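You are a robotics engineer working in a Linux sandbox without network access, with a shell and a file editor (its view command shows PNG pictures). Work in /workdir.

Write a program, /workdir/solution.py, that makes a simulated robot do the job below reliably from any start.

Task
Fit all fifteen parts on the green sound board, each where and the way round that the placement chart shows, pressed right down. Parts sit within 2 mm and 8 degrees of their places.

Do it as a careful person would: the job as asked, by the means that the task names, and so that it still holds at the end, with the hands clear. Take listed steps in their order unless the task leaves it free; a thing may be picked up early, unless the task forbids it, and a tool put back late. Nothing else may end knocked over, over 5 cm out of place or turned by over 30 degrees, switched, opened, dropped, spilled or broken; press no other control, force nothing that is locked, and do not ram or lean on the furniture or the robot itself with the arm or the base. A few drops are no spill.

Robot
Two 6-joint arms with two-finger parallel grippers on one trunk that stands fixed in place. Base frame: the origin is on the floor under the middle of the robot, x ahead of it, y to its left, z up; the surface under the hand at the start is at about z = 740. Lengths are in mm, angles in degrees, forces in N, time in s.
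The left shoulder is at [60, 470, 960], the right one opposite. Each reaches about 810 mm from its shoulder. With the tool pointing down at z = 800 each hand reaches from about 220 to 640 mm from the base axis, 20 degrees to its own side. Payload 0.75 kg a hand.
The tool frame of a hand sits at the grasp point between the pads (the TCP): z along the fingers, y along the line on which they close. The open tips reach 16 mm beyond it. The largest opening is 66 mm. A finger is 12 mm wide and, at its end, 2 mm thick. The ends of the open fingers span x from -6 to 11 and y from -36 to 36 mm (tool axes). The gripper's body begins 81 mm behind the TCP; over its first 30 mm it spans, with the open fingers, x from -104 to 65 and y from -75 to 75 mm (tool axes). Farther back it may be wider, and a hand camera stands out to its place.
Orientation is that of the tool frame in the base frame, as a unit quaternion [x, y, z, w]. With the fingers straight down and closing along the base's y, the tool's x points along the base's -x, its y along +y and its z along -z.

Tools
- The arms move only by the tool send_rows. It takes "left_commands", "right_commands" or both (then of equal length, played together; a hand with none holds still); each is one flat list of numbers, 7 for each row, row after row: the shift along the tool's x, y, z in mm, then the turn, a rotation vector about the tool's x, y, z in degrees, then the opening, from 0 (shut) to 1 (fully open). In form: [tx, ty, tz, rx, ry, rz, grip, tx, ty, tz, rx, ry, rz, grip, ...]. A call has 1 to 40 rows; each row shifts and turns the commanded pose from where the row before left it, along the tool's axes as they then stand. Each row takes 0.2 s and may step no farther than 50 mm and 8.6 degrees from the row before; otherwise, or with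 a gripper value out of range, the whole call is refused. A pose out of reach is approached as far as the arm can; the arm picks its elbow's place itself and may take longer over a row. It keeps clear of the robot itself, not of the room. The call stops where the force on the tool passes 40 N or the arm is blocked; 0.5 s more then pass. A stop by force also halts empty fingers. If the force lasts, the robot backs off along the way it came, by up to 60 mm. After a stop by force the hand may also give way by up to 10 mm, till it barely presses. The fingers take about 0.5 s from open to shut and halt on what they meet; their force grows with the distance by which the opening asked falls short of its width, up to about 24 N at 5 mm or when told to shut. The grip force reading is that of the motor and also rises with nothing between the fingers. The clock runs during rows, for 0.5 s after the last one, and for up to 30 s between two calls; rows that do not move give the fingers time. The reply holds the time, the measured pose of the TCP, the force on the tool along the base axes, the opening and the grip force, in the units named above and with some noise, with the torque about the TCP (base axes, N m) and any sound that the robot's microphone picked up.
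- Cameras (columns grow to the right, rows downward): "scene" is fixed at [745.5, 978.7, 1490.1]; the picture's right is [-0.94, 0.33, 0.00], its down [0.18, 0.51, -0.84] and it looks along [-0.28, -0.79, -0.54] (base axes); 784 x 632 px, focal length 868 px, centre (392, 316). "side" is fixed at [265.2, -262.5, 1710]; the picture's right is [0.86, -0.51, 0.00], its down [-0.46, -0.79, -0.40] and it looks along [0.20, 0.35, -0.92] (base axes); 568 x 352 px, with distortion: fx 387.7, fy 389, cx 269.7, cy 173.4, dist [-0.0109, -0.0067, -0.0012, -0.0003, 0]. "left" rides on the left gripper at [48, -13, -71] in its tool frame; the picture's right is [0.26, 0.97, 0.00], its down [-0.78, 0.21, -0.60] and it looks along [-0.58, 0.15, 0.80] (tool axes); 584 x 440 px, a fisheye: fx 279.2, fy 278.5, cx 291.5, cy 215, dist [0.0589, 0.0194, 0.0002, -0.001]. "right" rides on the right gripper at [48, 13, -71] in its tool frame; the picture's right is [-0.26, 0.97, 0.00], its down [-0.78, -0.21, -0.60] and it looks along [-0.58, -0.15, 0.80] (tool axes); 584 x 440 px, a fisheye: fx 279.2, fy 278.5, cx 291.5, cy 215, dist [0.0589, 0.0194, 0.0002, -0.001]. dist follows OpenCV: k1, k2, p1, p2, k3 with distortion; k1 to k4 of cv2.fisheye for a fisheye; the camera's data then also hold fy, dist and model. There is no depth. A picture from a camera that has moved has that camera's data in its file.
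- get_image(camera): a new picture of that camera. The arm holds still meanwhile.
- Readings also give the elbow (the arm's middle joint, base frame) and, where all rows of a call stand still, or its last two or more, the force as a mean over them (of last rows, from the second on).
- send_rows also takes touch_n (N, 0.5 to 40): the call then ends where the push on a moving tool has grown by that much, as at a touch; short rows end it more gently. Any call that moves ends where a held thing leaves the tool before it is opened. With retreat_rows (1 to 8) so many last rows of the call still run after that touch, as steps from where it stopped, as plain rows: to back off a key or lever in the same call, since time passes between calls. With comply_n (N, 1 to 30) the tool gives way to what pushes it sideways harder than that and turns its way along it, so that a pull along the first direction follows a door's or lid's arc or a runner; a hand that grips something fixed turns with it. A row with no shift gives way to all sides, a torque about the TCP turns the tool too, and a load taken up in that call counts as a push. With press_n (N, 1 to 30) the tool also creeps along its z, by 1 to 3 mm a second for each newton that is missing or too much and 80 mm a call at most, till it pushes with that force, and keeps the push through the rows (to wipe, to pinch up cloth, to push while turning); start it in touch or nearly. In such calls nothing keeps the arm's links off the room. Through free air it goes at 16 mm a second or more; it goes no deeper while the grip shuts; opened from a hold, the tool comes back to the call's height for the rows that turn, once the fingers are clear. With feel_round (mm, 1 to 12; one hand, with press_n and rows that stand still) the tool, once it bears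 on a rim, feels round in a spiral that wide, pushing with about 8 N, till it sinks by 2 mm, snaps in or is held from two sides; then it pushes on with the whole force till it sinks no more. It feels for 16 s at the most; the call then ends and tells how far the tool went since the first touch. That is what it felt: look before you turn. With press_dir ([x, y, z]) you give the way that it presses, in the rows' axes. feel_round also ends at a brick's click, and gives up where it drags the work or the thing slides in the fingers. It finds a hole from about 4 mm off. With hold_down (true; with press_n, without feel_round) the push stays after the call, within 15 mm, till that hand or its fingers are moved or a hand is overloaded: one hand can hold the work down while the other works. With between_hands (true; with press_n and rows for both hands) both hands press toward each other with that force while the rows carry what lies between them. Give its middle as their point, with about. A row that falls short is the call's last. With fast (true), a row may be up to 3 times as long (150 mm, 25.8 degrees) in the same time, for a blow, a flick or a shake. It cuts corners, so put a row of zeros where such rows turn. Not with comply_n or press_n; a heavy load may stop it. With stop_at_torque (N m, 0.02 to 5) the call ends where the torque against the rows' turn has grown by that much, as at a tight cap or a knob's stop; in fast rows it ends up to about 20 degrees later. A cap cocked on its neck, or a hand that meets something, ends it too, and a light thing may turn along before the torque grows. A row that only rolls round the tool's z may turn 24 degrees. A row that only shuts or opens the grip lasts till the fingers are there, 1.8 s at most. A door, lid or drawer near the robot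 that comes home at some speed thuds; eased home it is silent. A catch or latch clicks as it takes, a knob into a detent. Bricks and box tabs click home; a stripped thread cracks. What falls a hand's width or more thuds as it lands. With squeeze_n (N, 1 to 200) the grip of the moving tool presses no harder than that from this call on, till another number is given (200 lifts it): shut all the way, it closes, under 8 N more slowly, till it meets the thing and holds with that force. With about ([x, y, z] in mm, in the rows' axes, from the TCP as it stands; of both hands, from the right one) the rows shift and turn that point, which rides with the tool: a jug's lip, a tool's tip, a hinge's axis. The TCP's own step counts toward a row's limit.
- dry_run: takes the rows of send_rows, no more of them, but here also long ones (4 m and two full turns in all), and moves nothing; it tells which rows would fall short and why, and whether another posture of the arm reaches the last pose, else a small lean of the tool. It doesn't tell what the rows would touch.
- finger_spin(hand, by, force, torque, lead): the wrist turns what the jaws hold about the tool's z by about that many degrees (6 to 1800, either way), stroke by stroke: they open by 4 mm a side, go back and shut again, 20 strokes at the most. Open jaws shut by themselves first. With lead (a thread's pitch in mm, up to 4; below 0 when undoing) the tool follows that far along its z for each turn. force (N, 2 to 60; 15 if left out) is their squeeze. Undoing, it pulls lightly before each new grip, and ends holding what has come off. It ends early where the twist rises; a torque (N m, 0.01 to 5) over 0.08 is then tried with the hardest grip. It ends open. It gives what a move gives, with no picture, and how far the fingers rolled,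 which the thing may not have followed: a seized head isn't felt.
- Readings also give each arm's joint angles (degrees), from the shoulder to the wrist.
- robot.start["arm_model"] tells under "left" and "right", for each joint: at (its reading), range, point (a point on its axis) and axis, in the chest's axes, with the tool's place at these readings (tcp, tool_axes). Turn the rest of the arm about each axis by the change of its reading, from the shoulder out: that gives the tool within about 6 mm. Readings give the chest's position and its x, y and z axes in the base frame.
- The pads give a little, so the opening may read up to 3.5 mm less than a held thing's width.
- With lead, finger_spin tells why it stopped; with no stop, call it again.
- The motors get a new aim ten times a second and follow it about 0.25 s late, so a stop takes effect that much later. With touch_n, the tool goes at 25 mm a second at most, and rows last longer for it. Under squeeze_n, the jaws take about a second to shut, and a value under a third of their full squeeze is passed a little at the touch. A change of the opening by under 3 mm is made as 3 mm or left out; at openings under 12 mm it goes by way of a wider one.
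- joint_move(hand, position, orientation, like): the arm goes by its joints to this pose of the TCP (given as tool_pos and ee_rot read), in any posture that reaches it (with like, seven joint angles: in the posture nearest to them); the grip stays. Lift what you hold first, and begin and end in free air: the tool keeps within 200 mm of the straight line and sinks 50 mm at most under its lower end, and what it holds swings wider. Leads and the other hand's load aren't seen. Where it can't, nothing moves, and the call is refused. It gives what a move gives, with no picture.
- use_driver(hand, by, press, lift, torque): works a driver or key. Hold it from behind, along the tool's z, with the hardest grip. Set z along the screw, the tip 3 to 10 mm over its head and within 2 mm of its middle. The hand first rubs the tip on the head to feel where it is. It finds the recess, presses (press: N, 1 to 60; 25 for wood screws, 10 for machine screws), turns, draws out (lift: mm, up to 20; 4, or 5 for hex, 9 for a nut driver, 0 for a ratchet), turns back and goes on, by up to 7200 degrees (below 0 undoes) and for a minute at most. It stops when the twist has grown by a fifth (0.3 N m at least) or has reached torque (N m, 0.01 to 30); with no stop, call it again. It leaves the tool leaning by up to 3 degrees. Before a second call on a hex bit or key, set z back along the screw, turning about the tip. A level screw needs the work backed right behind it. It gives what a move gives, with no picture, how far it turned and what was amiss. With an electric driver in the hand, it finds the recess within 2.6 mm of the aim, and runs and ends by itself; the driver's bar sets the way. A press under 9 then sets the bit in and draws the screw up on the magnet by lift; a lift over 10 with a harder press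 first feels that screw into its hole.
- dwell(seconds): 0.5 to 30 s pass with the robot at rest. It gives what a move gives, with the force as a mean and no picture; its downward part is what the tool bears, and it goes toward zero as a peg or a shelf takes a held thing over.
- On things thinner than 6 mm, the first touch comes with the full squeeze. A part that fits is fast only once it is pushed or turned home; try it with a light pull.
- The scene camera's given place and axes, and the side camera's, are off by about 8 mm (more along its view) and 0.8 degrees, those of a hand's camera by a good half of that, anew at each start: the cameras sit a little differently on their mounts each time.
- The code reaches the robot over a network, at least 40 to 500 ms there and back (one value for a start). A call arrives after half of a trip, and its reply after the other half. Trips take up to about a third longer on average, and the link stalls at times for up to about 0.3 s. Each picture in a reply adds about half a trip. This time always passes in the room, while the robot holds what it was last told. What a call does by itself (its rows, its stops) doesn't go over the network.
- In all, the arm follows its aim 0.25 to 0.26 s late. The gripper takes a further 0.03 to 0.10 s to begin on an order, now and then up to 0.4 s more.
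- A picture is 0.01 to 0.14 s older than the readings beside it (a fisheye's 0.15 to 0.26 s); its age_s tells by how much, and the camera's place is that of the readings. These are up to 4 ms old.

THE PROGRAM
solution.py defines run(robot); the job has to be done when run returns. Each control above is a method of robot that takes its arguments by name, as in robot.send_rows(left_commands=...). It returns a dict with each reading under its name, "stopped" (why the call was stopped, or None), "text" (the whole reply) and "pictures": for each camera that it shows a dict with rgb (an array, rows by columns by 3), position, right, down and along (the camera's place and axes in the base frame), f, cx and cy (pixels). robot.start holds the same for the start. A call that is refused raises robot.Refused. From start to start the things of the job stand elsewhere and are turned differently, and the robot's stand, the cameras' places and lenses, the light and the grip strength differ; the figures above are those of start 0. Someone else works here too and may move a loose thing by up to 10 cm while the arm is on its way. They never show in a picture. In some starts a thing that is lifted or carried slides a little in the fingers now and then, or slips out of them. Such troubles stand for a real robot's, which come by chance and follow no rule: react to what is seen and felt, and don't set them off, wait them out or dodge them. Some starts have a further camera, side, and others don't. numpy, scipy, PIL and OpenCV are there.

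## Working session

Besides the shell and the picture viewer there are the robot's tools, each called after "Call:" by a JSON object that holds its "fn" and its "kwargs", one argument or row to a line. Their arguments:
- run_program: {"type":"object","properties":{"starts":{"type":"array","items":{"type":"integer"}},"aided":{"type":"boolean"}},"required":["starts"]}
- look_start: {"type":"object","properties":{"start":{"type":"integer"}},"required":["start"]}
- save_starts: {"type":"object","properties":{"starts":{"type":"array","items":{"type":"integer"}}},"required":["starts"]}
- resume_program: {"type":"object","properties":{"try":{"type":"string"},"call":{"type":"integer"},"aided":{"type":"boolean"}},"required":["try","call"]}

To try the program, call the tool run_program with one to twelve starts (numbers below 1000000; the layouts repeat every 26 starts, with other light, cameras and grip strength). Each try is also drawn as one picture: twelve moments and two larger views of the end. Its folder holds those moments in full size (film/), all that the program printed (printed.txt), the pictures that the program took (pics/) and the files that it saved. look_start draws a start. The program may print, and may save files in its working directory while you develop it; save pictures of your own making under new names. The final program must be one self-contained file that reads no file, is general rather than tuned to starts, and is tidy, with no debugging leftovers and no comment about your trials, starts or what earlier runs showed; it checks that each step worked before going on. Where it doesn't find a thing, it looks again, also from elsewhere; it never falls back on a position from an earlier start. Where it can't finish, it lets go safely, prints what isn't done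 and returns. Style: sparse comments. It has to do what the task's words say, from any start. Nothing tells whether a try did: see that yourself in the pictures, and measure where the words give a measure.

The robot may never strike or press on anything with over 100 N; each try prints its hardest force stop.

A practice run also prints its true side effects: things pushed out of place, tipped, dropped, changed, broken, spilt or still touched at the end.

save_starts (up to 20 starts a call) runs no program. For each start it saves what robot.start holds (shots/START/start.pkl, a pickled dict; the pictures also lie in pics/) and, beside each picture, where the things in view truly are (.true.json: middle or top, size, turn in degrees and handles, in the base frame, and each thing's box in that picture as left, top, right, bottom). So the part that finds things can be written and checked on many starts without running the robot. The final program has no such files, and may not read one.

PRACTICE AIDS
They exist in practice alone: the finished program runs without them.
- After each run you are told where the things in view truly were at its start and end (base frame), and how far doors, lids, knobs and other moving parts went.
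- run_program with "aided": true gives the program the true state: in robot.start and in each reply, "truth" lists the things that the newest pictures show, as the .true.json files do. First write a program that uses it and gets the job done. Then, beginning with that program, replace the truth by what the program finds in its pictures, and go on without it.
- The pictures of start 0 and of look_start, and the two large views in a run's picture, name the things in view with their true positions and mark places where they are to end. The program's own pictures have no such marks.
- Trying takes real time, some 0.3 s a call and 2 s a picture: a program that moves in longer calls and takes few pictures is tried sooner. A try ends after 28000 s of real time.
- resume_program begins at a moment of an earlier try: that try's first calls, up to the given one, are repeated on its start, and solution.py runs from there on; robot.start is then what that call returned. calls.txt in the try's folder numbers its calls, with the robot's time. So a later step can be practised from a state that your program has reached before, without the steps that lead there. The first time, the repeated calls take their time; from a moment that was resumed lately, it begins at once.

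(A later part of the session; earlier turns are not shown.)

```bash
cd /workdir; cat > tab.py <<'E'
import json,sys,glob,collections
import numpy as np
allp=collections.defaultdict(list)
for s in range(28):
    th={}
    for f in sorted(glob.glob(f'shots/{s}/pics/*.true.json')):
        d=json.load(open(f))
        for t in d['things']:
            k=(t['name'],tuple(t.get('centre',t.get('top',[]))))
            th[k]=t
    for k in th: allp[k[0]].append((s,th[k]))
for n in allp:
    print(n, allp[n][0][1]['size'])
    print('   ', '; '.join(f"{s}:{int(t['centre'][0])},{int(t['centre'][1])},{int(t['centre'][2])} y{int(t['yaw'])} t{t['tilt']}" for s,t in allp[n]))
E
python3 tab.py; ls shots/*/pics/*side.png | wc -l
python3 -c "
import cv2,pickle
d=pickle.load(open('shots/1/start.pkl','rb'))
im=d['pictures']['scene']['rgb'][60:480,0:320]
cv2.imwrite('pics/chart1.png',cv2.resize(im[...,::-1],None,fx=3,fy=3,interpolation=cv2.INTER_CUBIC))
"
```

```text
buzzer [17.0, 17.0, 19.0]
    0:490,264,749 y-2 t0; 1:405,100,749 y-157 t0; 2:429,-76,748 y91 t90; 3:427,-39,748 y88 t90; 4:481,184,749 y-18 t0; 5:525,249,749 y159 t0; 6:343,9,749 y-16 t0; 7:404,-99,749 y-90 t0; 8:361,196,749 y-13 t0; 9:485,136,749 y47 t0; 10:393,-17,749 y73 t0; 11:356,-116,749 y-124 t0; 12:579,270,749 y-122 t0; 13:644,168,749 y43 t0; 14:361,92,749 y-138 t0; 15:654,264,749 y166 t0; 16:539,305,749 y-172 t0; 17:562,-142,756 y63 t0; 18:365,11,749 y-167 t0; 19:458,-1,748 y-8 t90; 20:640,-119,749 y-121 t0; 21:616,255,749 y3 t90; 22:585,-89,749 y162 t0; 23:609,-75,749 y62 t0; 24:533,0,749 y-122 t0; 25:419,50,749 y-93 t0; 26:490,264,749 y-2 t0; 27:405,100,749 y-157 t0
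power jack [11.0, 16.0, 20.0]
    0:636,-32,745 y77 t90; 1:371,-358,745 y89 t90; 2:321,-40,745 y-138 t90; 3:538,-336,745 y169 t90; 4:438,-81,750 y174 t119; 5:434,-160,745 y116 t90; 6:335,-205,745 y176 t90; 7:654,-258,745 y71 t90; 8:344,8,745 y103 t90; 9:727,-270,745 y6 t90; 10:593,-150,745 y-88 t90; 11:491,0,745 y-11 t90; 12:387,-6,745 y90 t90; 13:442,-236,749 y155 t116; 14:483,-147,745 y44 t90; 15:535,-343,745 y82 t90; 16:397,-181,745 y-148 t90; 17:331,-181,745 y-74 t90; 18:403,-60,745 y66 t90; 19:334,-334,745 y-8 t90; 20:644,-290,745 y-19 t90; 21:386,-111,745 y131 t90; 22:666,-527,745 y144 t90; 23:414,-344,745 y-117 t90; 24:302,-268,745 y-42 t90; 25:677,-217,745 y43 t90; 26:636,-32,745 y77 t90; 27:371,-358,745 y89 t90
relay [19.0, 16.0, 23.0]
    0:332,-81,748 y80 t90; 1:351,124,748 y19 t90; 2:383,216,748 y-83 t90; 3:609,91,748 y-162 t90; 4:378,-184,748 y178 t90; 5:427,-23,748 y-53 t90; 6:384,-32,748 y169 t90; 7:622,178,748 y-47 t90; 8:366,292,748 y-146 t90; 9:377,10,748 y45 t90; 10:356,280,748 y145 t90; 11:507,202,748 y-180 t90; 12:521,301,748 y-137 t90; 13:634,48,748 y129 t90; 14:599,99,748 y137 t90; 15:293,121,748 y-15 t90; 16:629,-30,748 y-52 t90; 17:290,35,748 y76 t90; 18:576,275,748 y-30 t90; 19:332,-5,748 y151 t90; 20:351,-96,748 y-155 t90; 21:568,296,748 y128 t90; 22:320,-315,748 y46 t90; 23:349,18,748 y88 t90; 24:611,164,748 y-50 t90; 25:626,-9,748 y-28 t90; 26:332,-81,748 y80 t90; 27:351,124,748 y19 t90
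terminal block [16.0, 12.0, 23.0]
    0:557,265,746 y180 t90; 0:473,27,758 y-168 t0; 1:636,-168,746 y-58 t90; 1:497,183,746 y41 t90; 2:617,286,746 y-168 t90; 2:567,314,746 y68 t90; 3:670,217,746 y-69 t90; 3:631,292,746 y-94 t90; 4:304,-128,746 y88 t90; 4:633,-29,746 y-168 t90; 5:409,91,746 y-1 t90; 5:438,20,746 y55 t90; 6:627,-110,746 y140 t90; 6:329,-29,746 y5 t90; 7:300,8,746 y-110 t90; 7:537,-4,749 y-161 t109; 8:583,192,757 y8 t0; 8:701,232,746 y-128 t90; 9:537,161,746 y140 t90; 9:451,-216,746 y81 t90; 10:644,223,749 y179 t109; 10:658,-118,746 y-113 t90; 11:626,-97,746 y-74 t90; 11:406,-249,746 y-138 t90; 12:642,185,746 y-6 t90; 12:639,282,746 y114 t90; 13:528,332,746 y-22 t90; 13:537,130,756 y87 t0; 14:314,62,746 y-75 t90; 14:364,51,746 y144 t90; 15:522,277,746 y-12 t90; 15:448,92,750 y-179 t113; 16:409,297,746 y-128 t90; 16:385,-53,746 y57 t90; 17:404,-9,746 y83 t90; 17:342,7,746 y70 t90; 18:438,303,746 y62 t90; 18:384,169,746 y64 t90; 19:402,67,746 y150 t90; 19:647,-118,746 y-111 t90; 20:494,166,746 y102 t90; 20:283,-17,746 y-116 t90; 21:393,155,746 y56 t90; 21:387,-173,746 y-102 t90; 22:481,102,746 y157 t90; 22:381,-224,746 y175 t90; 23:324,59,746 y-85 t90; 23:349,-63,746 y115 t90; 24:537,181,746 y-11 t90; 24:368,21,746 y170 t90; 25:578,245,746 y-4 t90; 25:636,106,746 y27 t90; 26:557,265,746 y180 t90; 26:473,27,758 y-168 t0; 27:636,-168,746 y-58 t90; 27:497,183,746 y41 t90
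film capacitor [19.0, 9.0, 23.0]
    0:650,-228,744 y150 t90; 1:398,-294,744 y22 t90; 2:340,-1,744 y81 t90; 3:479,-86,758 y-78 t0; 4:524,-240,744 y142 t90; 5:400,-216,744 y-34 t90; 6:457,-421,744 y144 t90; 7:649,-66,744 y-6 t90; 8:388,-330,744 y116 t90; 9:440,-26,744 y100 t90; 10:294,-272,744 y32 t90; 11:627,-223,744 y96 t90; 12:548,-317,744 y157 t90; 13:304,110,744 y-85 t90; 14:425,-145,744 y76 t90; 15:426,-30,744 y-60 t90; 16:471,-74,758 y74 t0; 17:646,-148,744 y-126 t90; 18:587,-139,744 y-166 t90; 19:331,-82,744 y-132 t90; 20:423,-215,744 y-21 t90; 21:427,-56,744 y154 t90; 22:539,-514,744 y80 t90; 23:541,-166,758 y64 t0; 24:343,-116,744 y142 t90; 25:456,-236,758 y107 t0; 26:650,-228,744 y150 t90; 27:398,-294,744 y22 t90
choke coil [15.0, 15.0, 24.0]
    0:400,-265,747 y159 t90; 1:322,-244,747 y76 t90; 2:621,-319,747 y157 t90; 3:347,-322,747 y-67 t90; 4:347,-246,747 y-163 t90; 5:594,-327,747 y-26 t90; 6:599,-417,747 y23 t90; 7:353,-91,747 y-162 t90; 8:381,-131,747 y8 t90; 9:570,-444,747 y-26 t90; 10:303,-150,747 y175 t90; 11:365,-181,747 y157 t90; 12:404,-241,747 y15 t90; 13:320,64,747 y-108 t90; 14:372,-141,747 y-122 t90; 15:636,-86,747 y-111 t90; 16:625,-184,747 y-86 t90; 17:610,-105,747 y-134 t90; 18:706,-225,747 y-120 t90; 19:419,-162,747 y-147 t90; 20:531,-241,747 y-41 t90; 21:588,-301,747 y-73 t90; 22:613,-209,747 y-170 t90; 23:491,-322,747 y82 t90; 24:371,-161,747 y-84 t90; 25:385,-189,747 y-138 t90; 26:400,-265,747 y159 t90; 27:322,-244,747 y76 t90
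volume control [15.0, 14.0, 29.0]
    0:622,41,747 y-57 t94; 1:615,-26,747 y21 t94; 2:519,256,747 y25 t94; 3:360,-80,747 y-120 t94; 4:378,-87,747 y-23 t94; 5:686,-160,747 y-145 t94; 6:617,-212,747 y-169 t94; 7:404,-57,747 y141 t94; 8:417,213,747 y-2 t94; 9:578,0,748 y147 t97; 10:461,267,747 y-176 t94; 11:626,-29,747 y-5 t94; 12:459,294,747 y-146 t94; 13:389,64,747 y90 t94; 14:451,-21,747 y80 t94; 15:367,-7,747 y-89 t94; 16:347,146,747 y101 t94; 17:407,-161,747 y178 t94; 18:262,157,747 y-92 t94; 19:390,-113,747 y-24 t94; 20:367,-159,747 y157 t94; 21:385,82,747 y-134 t94; 22:362,30,747 y105 t94; 23:285,216,747 y132 t94; 24:378,93,747 y-146 t94; 25:481,325,747 y-129 t94; 26:622,41,747 y-57 t94; 27:615,-26,747 y21 t94
audio transformer [22.0, 18.0, 27.0]
    0:397,-166,749 y146 t90; 1:346,-175,749 y59 t90; 2:499,-336,749 y144 t90; 3:299,-75,749 y104 t90; 4:597,-421,749 y-3 t90; 5:447,-111,749 y-176 t90; 6:393,-251,749 y-103 t90; 7:348,-1,749 y-98 t90; 8:417,33,749 y-45 t90; 9:633,-423,749 y-97 t90; 10:671,-307,749 y-86 t90; 11:335,-267,749 y-129 t90; 12:383,-105,749 y-175 t90; 13:595,-327,749 y142 t90; 14:424,-273,749 y93 t90; 15:652,100,749 y-110 t90; 16:603,-137,749 y33 t90; 17:360,-72,749 y147 t90; 18:647,-311,749 y125 t90; 19:633,-64,749 y97 t90; 20:503,-427,749 y-22 t90; 21:274,-69,749 y-160 t90; 22:616,-541,749 y139 t90; 23:648,-147,749 y-103 t90; 24:425,-16,749 y-106 t90; 25:293,-68,749 y156 t90; 26:397,-166,749 y146 t90; 27:346,-175,749 y59 t90
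small capacitor [13.0, 13.0, 28.0]
    0:606,288,746 y165 t90; 0:588,-306,746 y51 t90; 1:431,-131,746 y-122 t90; 1:351,-300,746 y139 t90; 2:580,108,746 y-179 t90; 2:639,66,746 y62 t90; 3:433,298,746 y101 t90; 3:611,-20,746 y-92 t90; 4:429,-19,746 y21 t90; 4:618,-215,746 y57 t90; 5:331,55,746 y-72 t90; 5:584,-378,746 y-176 t90; 6:435,-111,746 y-72 t90; 6:314,-164,746 y-3 t90; 7:380,143,746 y-125 t90; 7:390,-163,746 y24 t90; 8:375,93,746 y48 t90; 8:354,-212,746 y145 t90; 9:587,-240,746 y95 t90; 9:417,-344,746 y-62 t90; 10:427,151,746 y-59 t90; 10:344,-72,746 y-122 t90; 11:435,-52,746 y-161 t90; 11:521,-244,746 y-146 t90; 12:403,108,746 y-45 t90; 12:432,56,746 y71 t90; 13:382,14,746 y-100 t90; 13:408,-306,746 y-116 t90; 14:426,122,746 y-10 t90; 14:564,-144,747 y-125 t90; 15:372,77,746 y32 t90; 15:339,-116,746 y-157 t90; 16:409,64,746 y-21 t90; 16:707,-282,746 y136 t90; 17:649,161,746 y170 t90; 17:429,-66,746 y-39 t90; 18:395,-106,746 y-180 t90; 18:472,-135,746 y4 t90; 19:464,195,746 y-45 t90; 19:636,-225,746 y-6 t90; 20:372,128,746 y-76 t90; 20:651,-81,746 y168 t90; 21:364,21,746 y29 t90; 21:357,-21,746 y34 t90; 22:571,98,746 y-162 t90; 22:296,-391,746 y-179 t90; 23:663,146,746 y60 t90; 23:344,-129,746 y-62 t90; 24:488,155,746 y-13 t90; 24:640,-119,746 y-73 t90; 25:367,123,746 y-102 t90; 25:585,66,760 y-90 t0; 26:606,288,746 y165 t90; 26:588,-306,746 y51 t90; 27:431,-131,746 y-122 t90; 27:351,-300,746 y139 t90
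voice module [26.0, 7.0, 34.0]
    0:588,-235,762 y-90 t0; 1:588,-335,762 y-90 t0; 2:639,-218,762 y-90 t0; 3:595,-234,762 y-91 t0; 4:588,-335,762 y-90 t0; 5:638,-285,762 y-90 t0; 6:588,-335,762 y-90 t0; 7:627,-320,762 y-85 t0; 8:515,-250,762 y-102 t0; 9:638,-335,762 y-90 t0; 10:592,-253,762 y-91 t0; 11:628,-383,762 y-103 t0; 12:597,-226,762 y-88 t0; 13:606,-239,762 y-91 t0; 14:638,-235,762 y-90 t0; 15:593,-228,762 y-93 t0; 16:588,-235,762 y-90 t0; 17:588,-335,762 y-90 t0; 18:588,-235,762 y-90 t0; 19:588,-335,762 y-90 t0; 20:588,-335,762 y-90 t0; 21:588,-235,762 y-90 t0; 22:588,-435,762 y-90 t0; 23:588,-235,762 y-90 t0; 24:603,-357,762 y-84 t0; 25:588,-235,762 y-90 t0; 26:588,-235,762 y-90 t0; 27:588,-335,762 y-90 t0
large capacitor [18.0, 18.0, 37.0]
    0:377,263,749 y170 t90; 0:410,-49,749 y-45 t90; 1:400,-39,749 y176 t90; 1:419,-213,749 y101 t90; 2:436,306,749 y-62 t90; 2:302,-204,749 y-30 t90; 3:321,-137,749 y25 t90; 3:359,-22,749 y172 t90; 4:407,162,749 y-40 t90; 4:371,-133,749 y-21 t90; 5:357,157,749 y-167 t90; 5:525,-386,749 y173 t90; 6:551,181,749 y-123 t90; 6:551,-415,749 y-94 t90; 7:396,-259,749 y164 t90; 7:408,-402,749 y68 t90; 8:403,-48,749 y138 t90; 8:399,152,749 y-10 t90; 9:434,-166,749 y-9 t90; 9:695,-385,749 y-84 t90; 10:337,42,749 y-66 t90; 10:625,40,749 y-38 t90; 11:317,53,749 y-46 t90; 11:396,-80,749 y-64 t90; 12:637,92,749 y-5 t90; 12:647,-322,749 y-123 t90; 13:484,281,749 y-10 t90; 13:468,69,765 y172 t0; 14:357,153,749 y39 t90; 14:672,-203,749 y1 t90; 15:347,-170,749 y64 t90; 15:607,-143,749 y77 t90; 16:390,23,749 y-163 t90; 16:573,-296,749 y-43 t90; 17:517,183,749 y-19 t90; 17:587,-239,749 y156 t90; 18:614,-57,749 y0 t90; 18:307,-41,749 y-77 t90; 19:355,-209,749 y40 t90; 19:365,-276,749 y-99 t90; 20:376,-22,749 y60 t90; 20:658,-183,749 y-111 t90; 21:310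,140,749 y-167 t90; 21:358,-298,749 y75 t90; 22:476,-336,749 y-174 t90; 22:402,-172,749 y158 t90; 23:622,297,749 y151 t90; 23:397,13,749 y-37 t90; 24:331,143,749 y-123 t90; 24:621,-200,749 y62 t90; 25:576,290,749 y-171 t90; 25:360,2,749 y105 t90; 26:377,263,749 y170 t90; 26:410,-49,749 y-45 t90; 27:400,-39,749 y176 t90; 27:419,-213,749 y101 t90
amplifier module [24.0, 14.0, 35.0]
    0:340,-32,747 y-64 t105; 1:336,-107,747 y11 t105; 2:424,-154,747 y31 t105; 3:364,89,747 y22 t105; 4:320,-356,747 y-3 t105; 5:386,-165,747 y18 t105; 6:392,-155,747 y24 t105; 7:564,-405,747 y-56 t105; 8:635,-55,747 y-147 t105; 9:385,-66,747 y30 t105; 10:621,-46,747 y-45 t105; 11:429,-165,747 y-160 t105; 12:617,10,748 y140 t108; 13:326,-144,747 y-145 t105; 14:545,-318,747 y123 t105; 15:401,-122,747 y-19 t105; 16:441,-315,747 y120 t105; 17:608,-436,747 y66 t105; 18:507,-319,747 y-44 t105; 19:620,-440,747 y46 t105; 20:346,-241,747 y-111 t105; 21:566,-350,747 y-167 t105; 22:347,-523,747 y83 t105; 23:619,-288,747 y99 t105; 24:358,-62,747 y23 t105; 25:305,-192,747 y-159 t105; 26:340,-32,747 y-64 t105; 27:336,-107,747 y11 t105
minus key [22.0, 17.0, 20.0]
    0:456,400,755 y-109 t0; 5:506,350,755 y-109 t0; 13:456,400,755 y-109 t0; 16:456,400,755 y-109 t0; 19:456,300,755 y-109 t0; 22:456,200,755 y-109 t0; 24:456,300,755 y-109 t0; 26:456,400,755 y-109 t0
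white parts tray [100.0, 180.0, 12.0]
    1:522,-310,746 y-90 t0; 3:529,-208,746 y-91 t0; 4:522,-310,746 y-90 t0; 6:522,-310,746 y-90 t0; 10:527,-227,746 y-91 t0; 11:570,-344,746 y-103 t0; 15:528,-200,746 y-93 t0; 18:522,-210,746 y-90 t0; 20:522,-310,746 y-90 t0; 25:522,-210,746 y-90 t0; 27:522,-310,746 y-90 t0
pink parts tray [100.0, 180.0, 12.0]
    2:522,170,746 y-90 t0; 7:522,70,746 y-90 t0; 8:550,165,746 y-103 t0; 9:572,70,746 y-90 t0; 12:522,170,746 y-90 t0; 14:572,170,746 y-90 t0; 17:522,70,746 y-90 t0; 21:542,188,746 y-89 t0; 23:522,170,746 y-90 t0
28
```

View /workdir/pics/chart1.png

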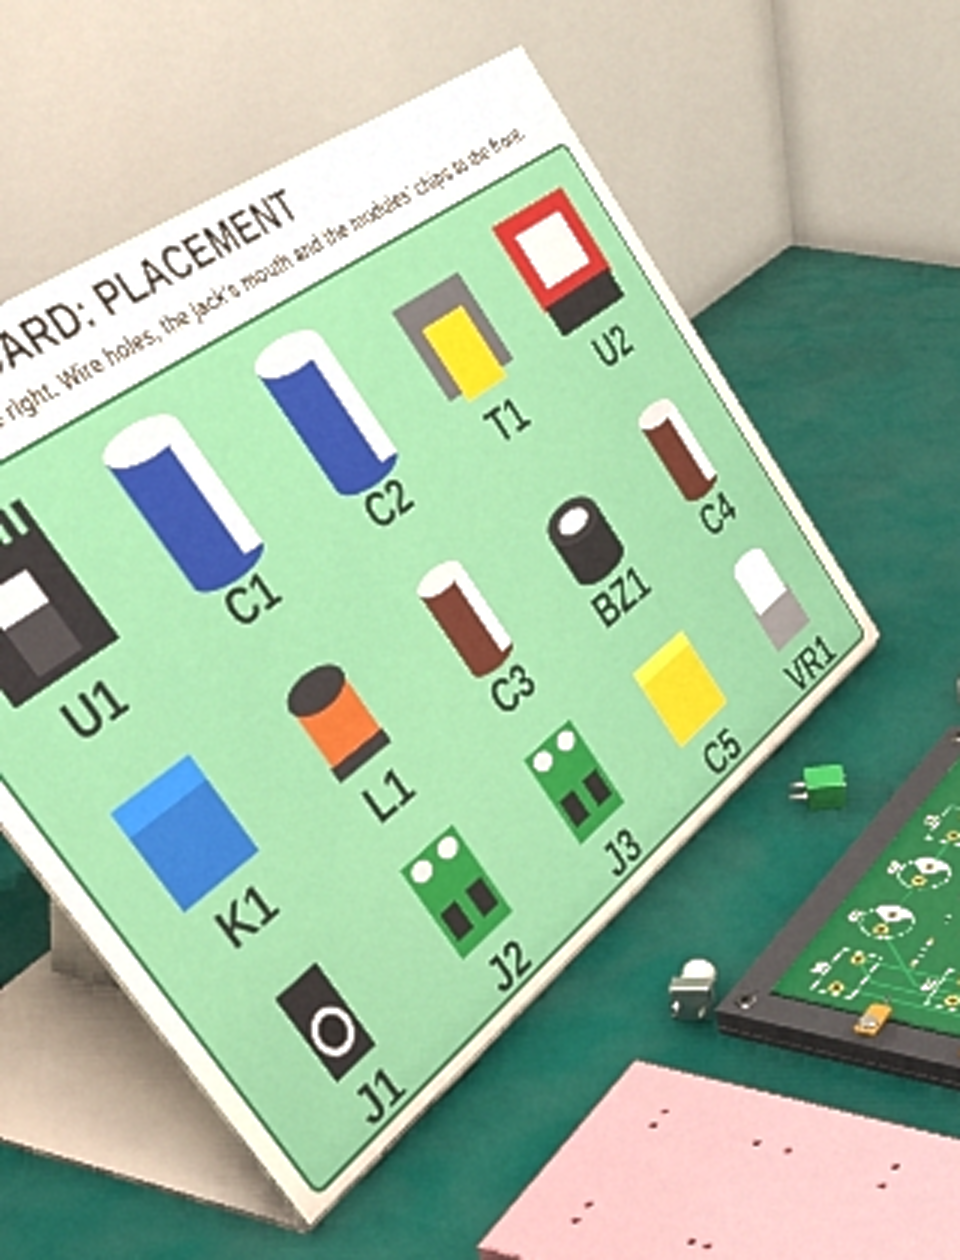

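```bash
cd /workdir; cat > sheet.py <<'E'
import cv2,pickle,sys,numpy as np
cam=sys.argv[1]; a,b=int(sys.argv[2]),int(sys.argv[3])
ims=[]
for s in range(a,b):
    d=pickle.load(open(f'shots/{s}/start.pkl','rb'))
    if cam not in d['pictures']: continue
    im=d['pictures'][cam]['rgb'][...,::-1].copy()
    cv2.putText(im,str(s),(10,30),0,1,(0,0,255),2)
    ims.append(cv2.resize(im,(640,int(640*im.shape[0]/im.shape[1])),interpolation=cv2.INTER_AREA))
h=max(i.shape[0] for i in ims)
ims=[np.pad(i,((0,h-i.shape[0]),(0,0),(0,0))) for i in ims]
while len(ims)%3: ims.append(ims[0]*0)
cv2.imwrite(f'pics/sheet_{cam}_{a}.png',np.vstack([np.hstack(ims[i:i+3]) for i in range(0,len(ims),3)]))
E
python3 sheet.py scene 0 9;python3 sheet.py scene 9 18;python3 sheet.py scene 18 27
python3 -c "
import pickle,numpy as np
for s in range(28):
    d=pickle.load(open(f'shots/{s}/start.pkl','rb'))
    print(s,list(d['pictures']),d['left_tool_pos'],d['right_tool_pos'],d['chest position'],d['arm_model']['left']['point'][1],[ (round(d['pictures'][c]['f']),d['pictures'][c]['rgb'].shape[:2]) for c in d['pictures']], d['pictures']['scene']['position'])
"
```

```text
0 ['scene', 'right', 'left', 'side'] [384.2, 282.4, 1070.6] [288.4, -15.2, 1075.2] [0.1, 0.1, 960.1] [60.0, 470.0, 0.0] [(868, (632, 784)), (279, (440, 584)), (279, (440, 584)), (388, (352, 568))] [ 745.5  978.7 1490.1]
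1 ['scene', 'right', 'left', 'side'] [284.9, 46.9, 1038.0] [415.5, -320.0, 1039.4] [-0.3, 0.2, 960.1] [60.0, 470.0, 0.0] [(829, (632, 784)), (279, (440, 584)), (279, (440, 584)), (350, (352, 568))] [ 193.7  597.9 1319.7]
2 ['scene', 'right', 'left', 'side'] [351.3, 226.1, 1032.7] [278.8, -74.9, 1073.8] [-0.0, 0.0, 960.1] [60.0, 470.0, 0.0] [(682, (632, 784)), (279, (440, 584)), (279, (440, 584)), (426, (352, 568))] [ 715.9  566.8 1476.6]
3 ['scene', 'right', 'left', 'side'] [273.4, 93.0, 1069.7] [376.7, -178.7, 1002.0] [0.0, 0.0, 960.0] [60.0, 470.0, 0.0] [(706, (632, 784)), (279, (440, 584)), (279, (440, 584)), (378, (352, 568))] [ 273.2  595.9 1522.3]
4 ['scene', 'right', 'left', 'side'] [274.4, 91.5, 1075.0] [324.7, -138.2, 989.6] [0.1, 0.0, 959.9] [60.0, 470.0, 0.0] [(784, (632, 784)), (279, (440, 584)), (279, (440, 584)), (393, (352, 568))] [ 668.9  524.1 1425. ]
5 ['scene', 'right', 'left', 'side'] [314.9, 160.6, 1058.6] [274.4, -89.1, 1067.7] [0.0, -0.1, 960.2] [60.0, 470.0, 0.0] [(868, (632, 784)), (279, (440, 584)), (279, (440, 584)), (424, (352, 568))] [ 126.1  895.8 1600.1]
6 ['scene', 'right', 'left', 'side'] [336.4, 106.7, 1004.8] [454.2, -322.8, 1014.6] [-0.0, 0.0, 960.1] [60.0, 470.0, 0.0] [(868, (632, 784)), (279, (440, 584)), (279, (440, 584)), (354, (352, 568))] [   6.5  241.3 1615.3]
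7 ['scene', 'right', 'left', 'side'] [280.8, 67.0, 1048.7] [305.7, -176.9, 1066.2] [0.1, -0.3, 960.2] [60.0, 470.0, 0.0] [(758, (632, 784)), (279, (440, 584)), (279, (440, 584)), (484, (352, 568))] [ 325.   522.4 1497.7]
8 ['scene', 'right', 'left', 'side'] [396.0, 218.6, 988.2] [334.6, -111.0, 1015.1] [0.0, 0.1, 960.0] [60.0, 470.0, 0.0] [(868, (632, 784)), (279, (440, 584)), (279, (440, 584)), (484, (352, 568))] [  -7.2  950.  1505.8]
9 ['scene', 'right', 'left', 'side'] [338.5, 101.3, 1037.6] [332.7, -253.1, 1071.3] [0.1, -0.0, 960.0] [60.0, 470.0, 0.0] [(681, (632, 784)), (279, (440, 584)), (279, (440, 584)), (484, (352, 568))] [ 343.7  408.8 1521. ]
10 ['scene', 'right', 'left', 'side'] [371.1, 191.5, 1021.2] [339.3, -93.0, 975.8] [0.0, 0.1, 960.1] [60.0, 470.0, 0.0] [(868, (632, 784)), (279, (440, 584)), (279, (440, 584)), (484, (352, 568))] [ 667.7  652.9 1458.5]
11 ['scene', 'right', 'left', 'side'] [339.9, 93.9, 1001.5] [379.4, -297.8, 984.7] [0.0, -0.0, 960.1] [60.0, 470.0, 0.0] [(802, (632, 784)), (279, (440, 584)), (279, (440, 584)), (444, (352, 568))] [ 820.2  442.8 1432.7]
12 ['scene', 'right', 'left', 'side'] [370.4, 191.7, 979.1] [342.7, -78.4, 973.4] [-0.1, 0.0, 959.9] [60.0, 470.0, 0.0] [(822, (632, 784)), (279, (440, 584)), (279, (440, 584)), (484, (352, 568))] [ 203.   716.2 1354. ]
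13 ['scene', 'right', 'left', 'side'] [366.2, 252.1, 1046.0] [346.0, -66.0, 993.0] [-0.1, -0.1, 960.0] [60.0, 470.0, 0.0] [(774, (632, 784)), (279, (440, 584)), (279, (440, 584)), (448, (352, 568))] [ 690.   611.  1483.1]
14 ['scene', 'right', 'left', 'side'] [369.4, 193.6, 1002.5] [275.3, -87.2, 1062.5] [0.2, -0.0, 960.1] [60.0, 470.0, 0.0] [(684, (632, 784)), (279, (440, 584)), (279, (440, 584)), (484, (352, 568))] [ 873.7 -515.1 1464.6]
15 ['scene', 'right', 'left', 'side'] [312.4, 164.6, 1047.8] [334.5, -110.6, 1041.3] [0.0, 0.1, 959.8] [60.0, 470.0, 0.0] [(780, (632, 784)), (279, (440, 584)), (279, (440, 584)), (405, (352, 568))] [ 603.2  602.  1463.5]
16 ['scene', 'right', 'left', 'side'] [402.2, 250.1, 1009.9] [345.5, -67.8, 1004.0] [-0.1, -0.2, 960.0] [60.0, 470.0, 0.0] [(723, (632, 784)), (279, (440, 584)), (279, (440, 584)), (484, (352, 568))] [ 775.9  381.5 1628.8]
17 ['scene', 'right', 'left', 'side'] [334.2, 112.8, 982.4] [329.1, -125.7, 1056.2] [-0.1, -0.1, 960.0] [60.0, 470.0, 0.0] [(817, (632, 784)), (279, (440, 584)), (279, (440, 584)), (484, (352, 568))] [ 658.8  372.1 1573.9]
18 ['scene', 'right', 'left', 'side'] [316.4, 157.6, 1075.1] [374.6, -182.5, 1001.9] [0.0, 0.0, 959.9] [60.0, 470.0, 0.0] [(741, (632, 784)), (279, (440, 584)), (279, (440, 584)), (454, (352, 568))] [ 176.7  636.4 1452.8]
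19 ['scene', 'right', 'left', 'side'] [326.3, 135.5, 1030.9] [314.9, -159.8, 1038.5] [-0.2, -0.1, 959.9] [60.0, 470.0, 0.0] [(780, (632, 784)), (279, (440, 584)), (279, (440, 584)), (484, (352, 568))] [ 612.4  511.  1486.3]
20 ['scene', 'right', 'left', 'side'] [335.3, 108.2, 1020.4] [392.5, -219.1, 1013.0] [-0.1, -0.0, 960.0] [60.0, 470.0, 0.0] [(794, (632, 784)), (279, (440, 584)), (279, (440, 584)), (484, (352, 568))] [ 600.8  331.5 1606. ]
21 ['scene', 'right', 'left', 'side'] [369.9, 193.4, 1022.1] [337.2, -102.0, 1001.3] [0.0, 0.0, 960.1] [60.0, 470.0, 0.0] [(769, (632, 784)), (279, (440, 584)), (279, (440, 584)), (423, (352, 568))] [  48.4  420.  1569.6]
22 ['scene', 'right', 'left', 'side'] [347.3, 57.1, 1012.0] [415.3, -248.2, 1001.2] [0.0, -0.2, 959.9] [60.0, 470.0, 0.0] [(786, (632, 784)), (279, (440, 584)), (279, (440, 584)), (354, (352, 568))] [ 626.9  284.6 1599.7]
23 ['scene', 'right', 'left', 'side'] [371.6, 189.4, 1018.2] [330.2, -123.5, 1017.6] [0.0, -0.0, 960.0] [60.0, 470.0, 0.0] [(723, (632, 784)), (279, (440, 584)), (279, (440, 584)), (439, (352, 568))] [ 699.3 -450.7 1609.8]
24 ['scene', 'right', 'left', 'side'] [325.6, 137.6, 1050.8] [325.9, -134.9, 1021.9] [0.3, 0.0, 960.0] [60.0, 470.0, 0.0] [(770, (632, 784)), (279, (440, 584)), (279, (440, 584)), (484, (352, 568))] [ 675.7  501.  1416.6]
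25 ['scene', 'right', 'left', 'side'] [375.9, 275.6, 1079.5] [335.9, -105.0, 972.9] [0.0, -0.1, 959.9] [60.0, 470.0, 0.0] [(832, (632, 784)), (279, (440, 584)), (279, (440, 584)), (448, (352, 568))] [ 599.6  672.9 1493. ]
26 ['scene', 'right', 'left', 'side'] [442.9, 358.9, 1058.3] [288.5, -10.9, 1060.6] [0.2, -0.0, 960.0] [60.0, 470.0, 0.0] [(687, (632, 784)), (279, (440, 584)), (279, (440, 584)), (447, (352, 568))] [ 628.1  543.1 1574.9]
27 ['scene', 'right', 'left', 'side'] [286.7, 32.9, 1054.3] [324.4, -263.3, 1068.2] [-0.0, 0.1, 960.0] [60.0, 470.0, 0.0] [(798, (632, 784)), (279, (440, 584)), (279, (440, 584)), (345, (352, 568))] [ 293.3  557.5 1408.7]
```

View /workdir/pics/sheet_scene_0.png

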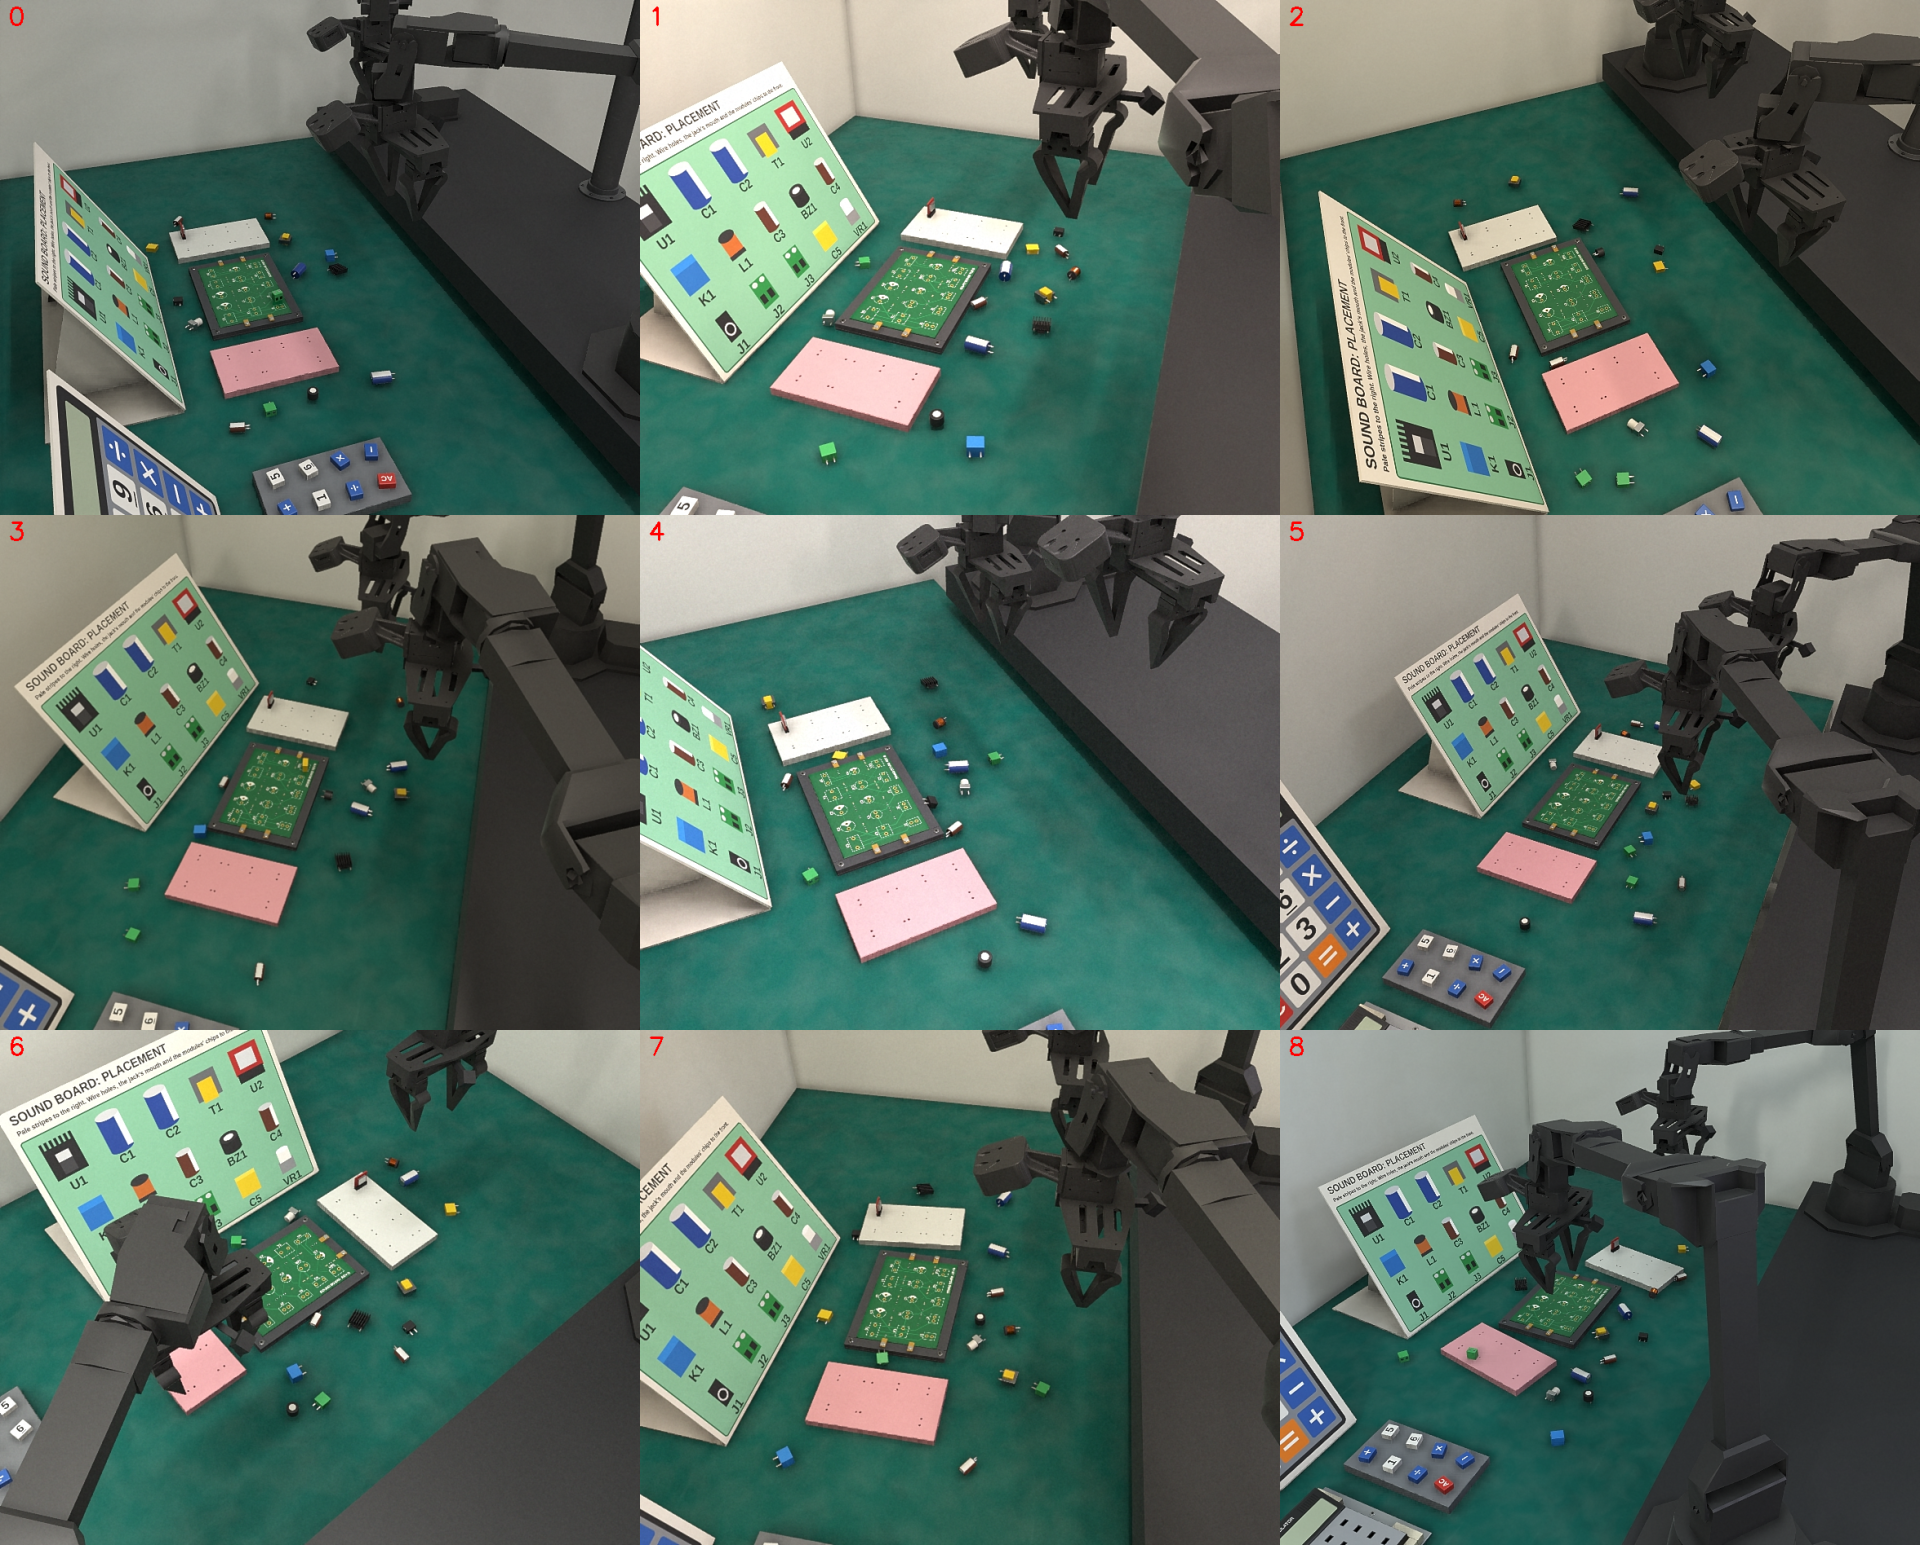

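View /workdir/pics/sheet_scene_9.png

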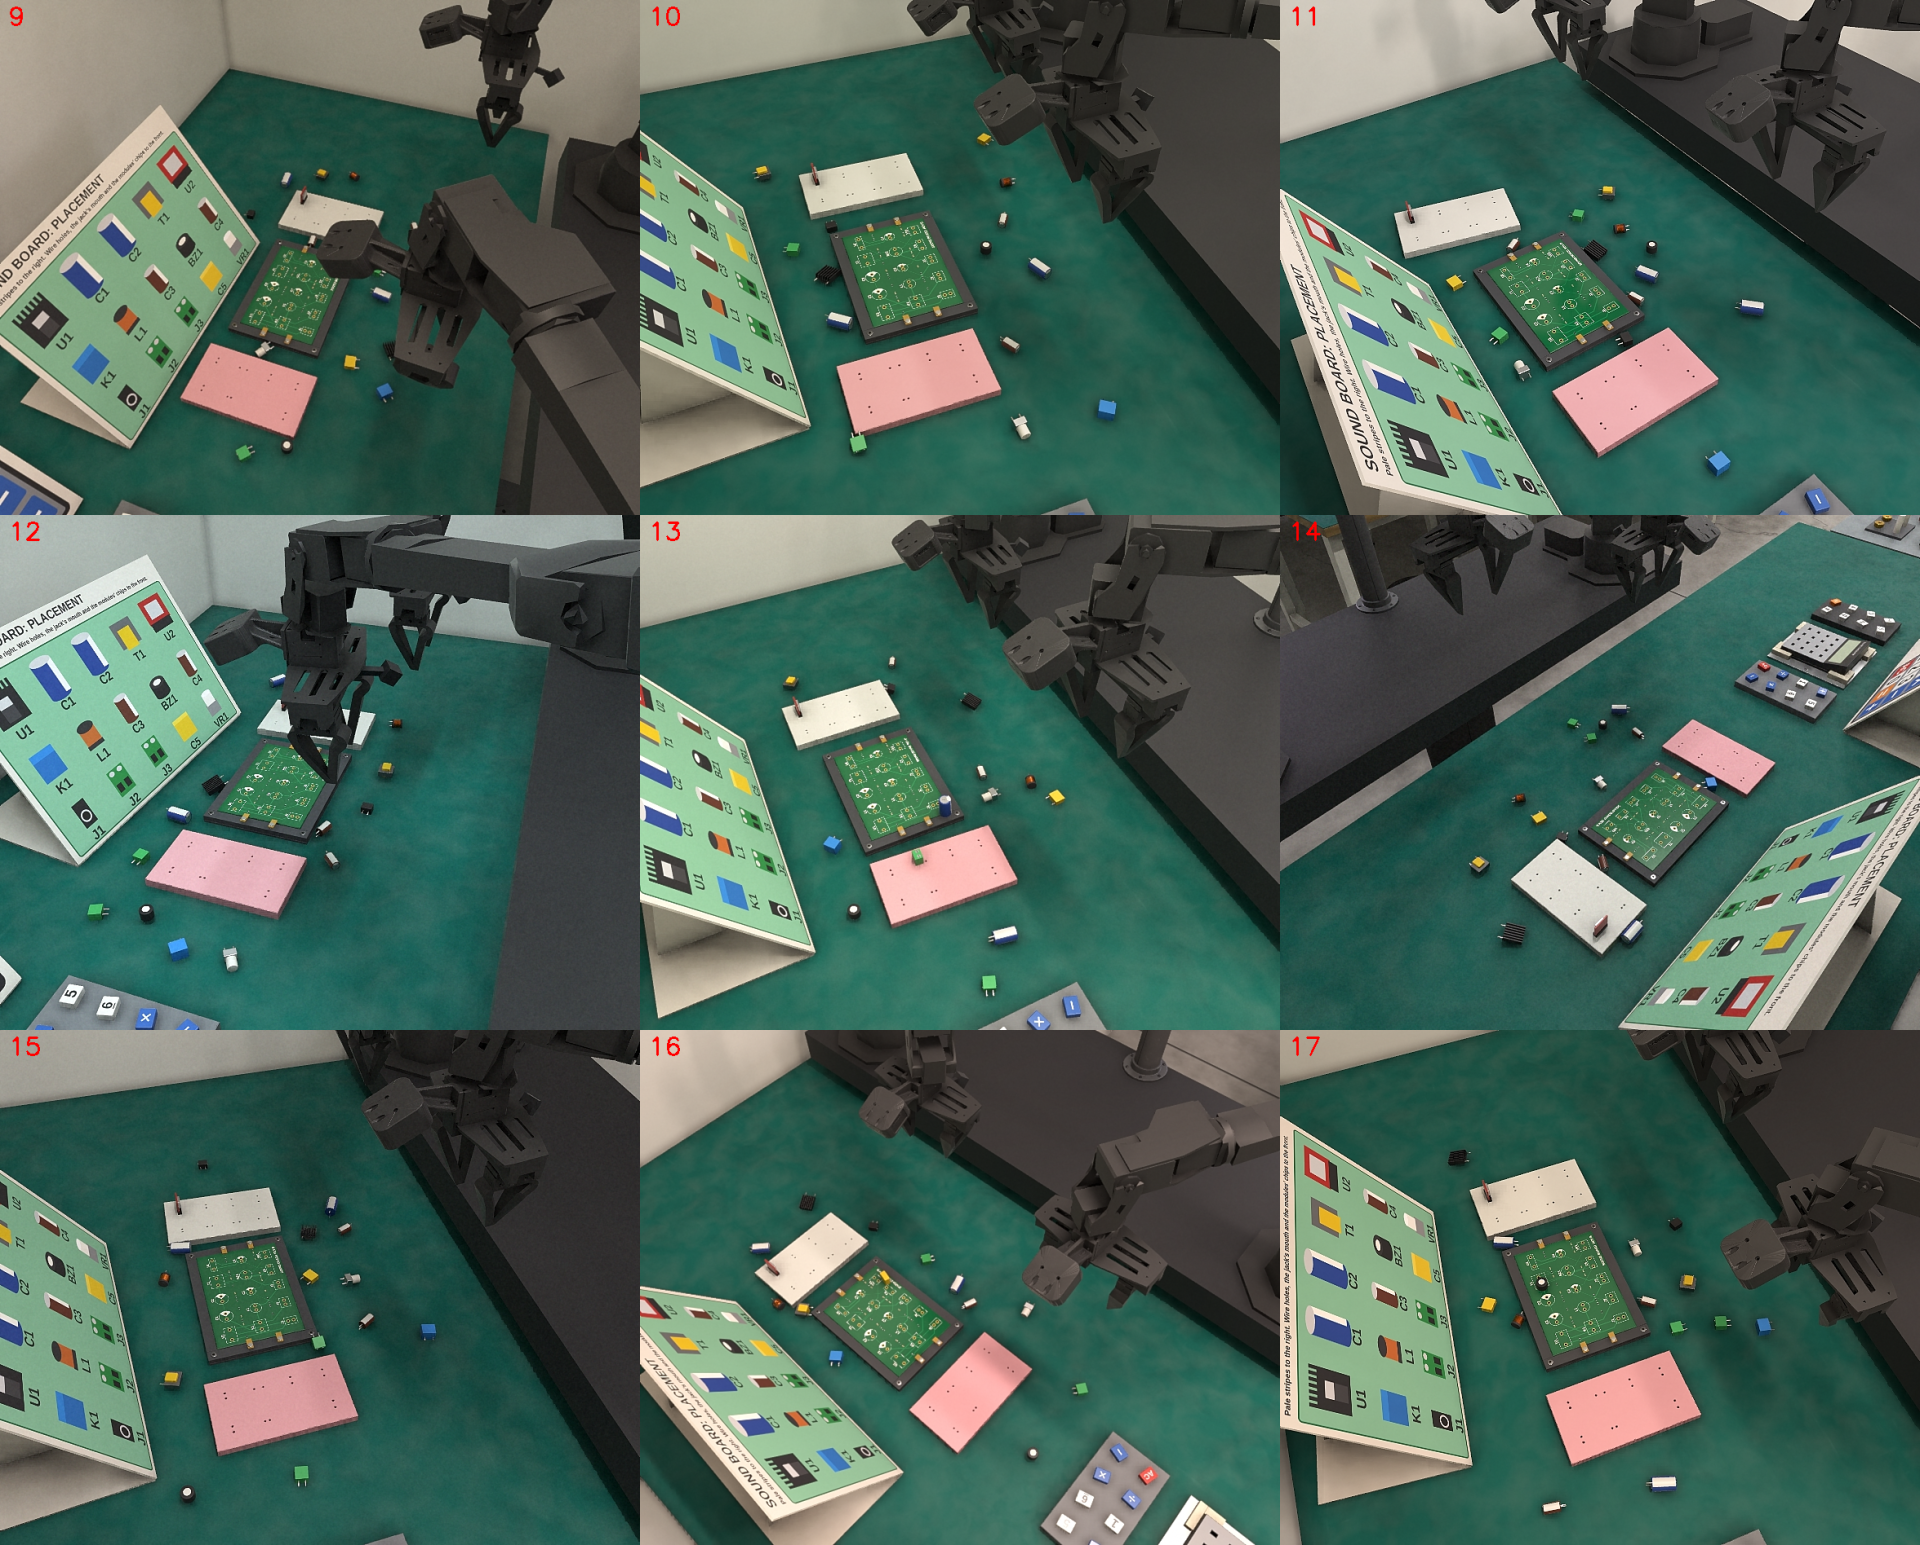

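```bash
cd /workdir; cat > solution.py <<'E'
import numpy as np, time, os, pickle
from scipy.spatial.transform import Rotation as Rot
DOWN=np.array([[-1,0,0],[0,1,0],[0,0,-1.]])
def rz(a): return Rot.from_euler('z',a,degrees=True).as_matrix()
def ry(a): return Rot.from_euler('y',a,degrees=True).as_matrix()
def run(robot):
    print(os.getcwd(), os.listdir('.'), os.cpu_count())
    print([m for m in dir(robot) if not m.startswith('_')])
    t0=time.time()
    def show(tag,r,h='right'):
        print(tag,round(time.time()-t0,1),r['time_s'],r[h+'_tool_pos'],r[h+'_ee_rot'],r[h+'_contact_force'],r[h+'_joint angles'],r['stopped'],list(r.get('pictures',{})))
    log=[]
    def jm(h,p,R):
        r=robot.joint_move(hand=h,position=list(map(float,p)),orientation=list(Rot.from_matrix(R).as_quat()))
        show('jm %s'%p,r,h); return r
    def pic(c):
        r=robot.get_image(camera=c); log.append(r); print('pic',round(time.time()-t0,1),r.keys()); return r
    r=jm('right',[480,-20,900],DOWN@ry(0)); print(r['text'])
    r=pic('right'); print(r['text'])
    r=robot.send_rows(right_commands=[0,0,0,0,0,0,1]*2); show('still',r); print(r['text'])
    r=robot.send_rows(right_commands=[0,0,0,0,0,0,1]*2); show('still',r)
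    r=robot.send_rows(right_commands=[0,0,20,0,0,0,1]*2); show('down40',r)
    for k in range(6):
        r=robot.send_rows(right_commands=[1,0,0,0,0,0,1]); show('x+1',r)
    for k in range(6):
        r=robot.send_rows(right_commands=[-1,0,0,0,0,0,1]); show('x-1',r)
    pic('right')
    r=robot.dry_run(right_commands=[0,0,0,0,45,0,1,0,0,0,0,-90,0,1]); print(r['text'])
    r=jm('right',[500,-20,830],DOWN@ry(25)); pic('right')
    r=jm('right',[500,30,810],DOWN@ry(25)); pic('right')
    r=jm('right',[500,-70,810],DOWN@ry(25)); pic('right')
    r=robot.send_rows(right_commands=[0,0,0,0,0,0,0.5]); show('half',r); pic('right')
    r=robot.send_rows(right_commands=[0,0,0,0,0,0,0.25]); show('q',r); pic('right')
    r=robot.send_rows(right_commands=[0,0,0,0,0,0,0]); show('shut',r); pic('right'); pic('scene')
    pickle.dump(log,open('log.pkl','wb'))
E
```

```text
(no output)
```

Call:
{"fn": "run_program", "kwargs": {
  "starts": [0],
  "aided": true
}}

```text
start 0: the program crashed; ended at 0 s after 1 calls; force stops 0; side effects: none; picture: runs/004_start0/film.png
truly, at the start (base frame, mm): buzzer middle [490.0, 264.0, 749.0], turned -2.0 degrees; power jack middle [636.0, -32.0, 745.0], turned 77.0 degrees; relay middle [332.0, -81.0, 748.0], turned 80.0 degrees; terminal block middle [557.0, 265.0, 746.0], turned 180.0 degrees; terminal block middle [473.0, 27.0, 758.0], turned -168.0 degrees; film capacitor middle [650.0, -228.0, 744.0], turned 150.0 degrees; choke coil middle [400.0, -265.0, 747.0], turned 159.0 degrees; volume control middle [622.0, 41.0, 747.0], turned -57.0 degrees; audio transformer middle [397.0, -166.0, 749.0], turned 146.0 degrees; small capacitor middle [606.0, 288.0, 746.0], turned 165.0 degrees; small capacitor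 middle [588.0, -306.0, 746.0], turned 51.0 degrees; voice module middle [588.0, -235.0, 762.0], turned -90.0 degrees; large capacitor middle [377.0, 263.0, 749.0], turned 170.0 degrees; large capacitor middle [410.0, -49.0, 749.0], turned -45.0 degrees; amplifier module middle [340.0, -32.0, 747.0], turned -64.0 degrees; minus key middle [456.0, 400.0, 755.0], turned -109.0 degrees
truly, at the end (base frame, mm): buzzer middle [490.0, 264.0, 749.0], turned -2.0 degrees; power jack middle [636.0, -32.0, 745.0], turned 77.0 degrees; relay middle [332.0, -81.0, 748.0], turned 80.0 degrees; terminal block middle [557.0, 265.0, 746.0], turned 180.0 degrees; terminal block middle [473.0, 27.0, 758.0], turned -168.0 degrees; film capacitor middle [650.0, -228.0, 744.0], turned 150.0 degrees; choke coil middle [400.0, -265.0, 747.0], turned 159.0 degrees; volume control middle [622.0, 41.0, 747.0], turned -57.0 degrees; audio transformer middle [397.0, -166.0, 749.0], turned 146.0 degrees; small capacitor middle [606.0, 288.0, 746.0], turned 165.0 degrees; small capacitor middle [588.0, -306.0, 746.0], turned 51.0 degrees; voice module middle [588.0, -235.0, 762.0], turned -90.0 degrees; large capacitor middle [377.0, 263.0, 749.0], turned 170.0 degrees; large capacitor middle [410.0, -49.0, 749.0], turned -45.0 degrees; amplifier module middle [340.0, -32.0, 747.0], turned -64.0 degrees; minus key middle [456.0, 400.0, 755.0], turned -109.0 degrees
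/workdir/runs/004_start0 ['.link', 'solution.py', 'printed.txt', 'pics'] 2
['Refused', 'start']
Traceback (most recent call last):
  File "solution.py", line 18, in run
    r=jm('right',[480,-20,900],DOWN@ry(0)); print(r['text'])
  File "solution.py", line 14, in jm
    r=robot.joint_move(hand=h,position=list(map(float,p)),orientation=list(Rot.from_matrix(R).as_quat()))
Refused: it found no way there; nothing moved
```

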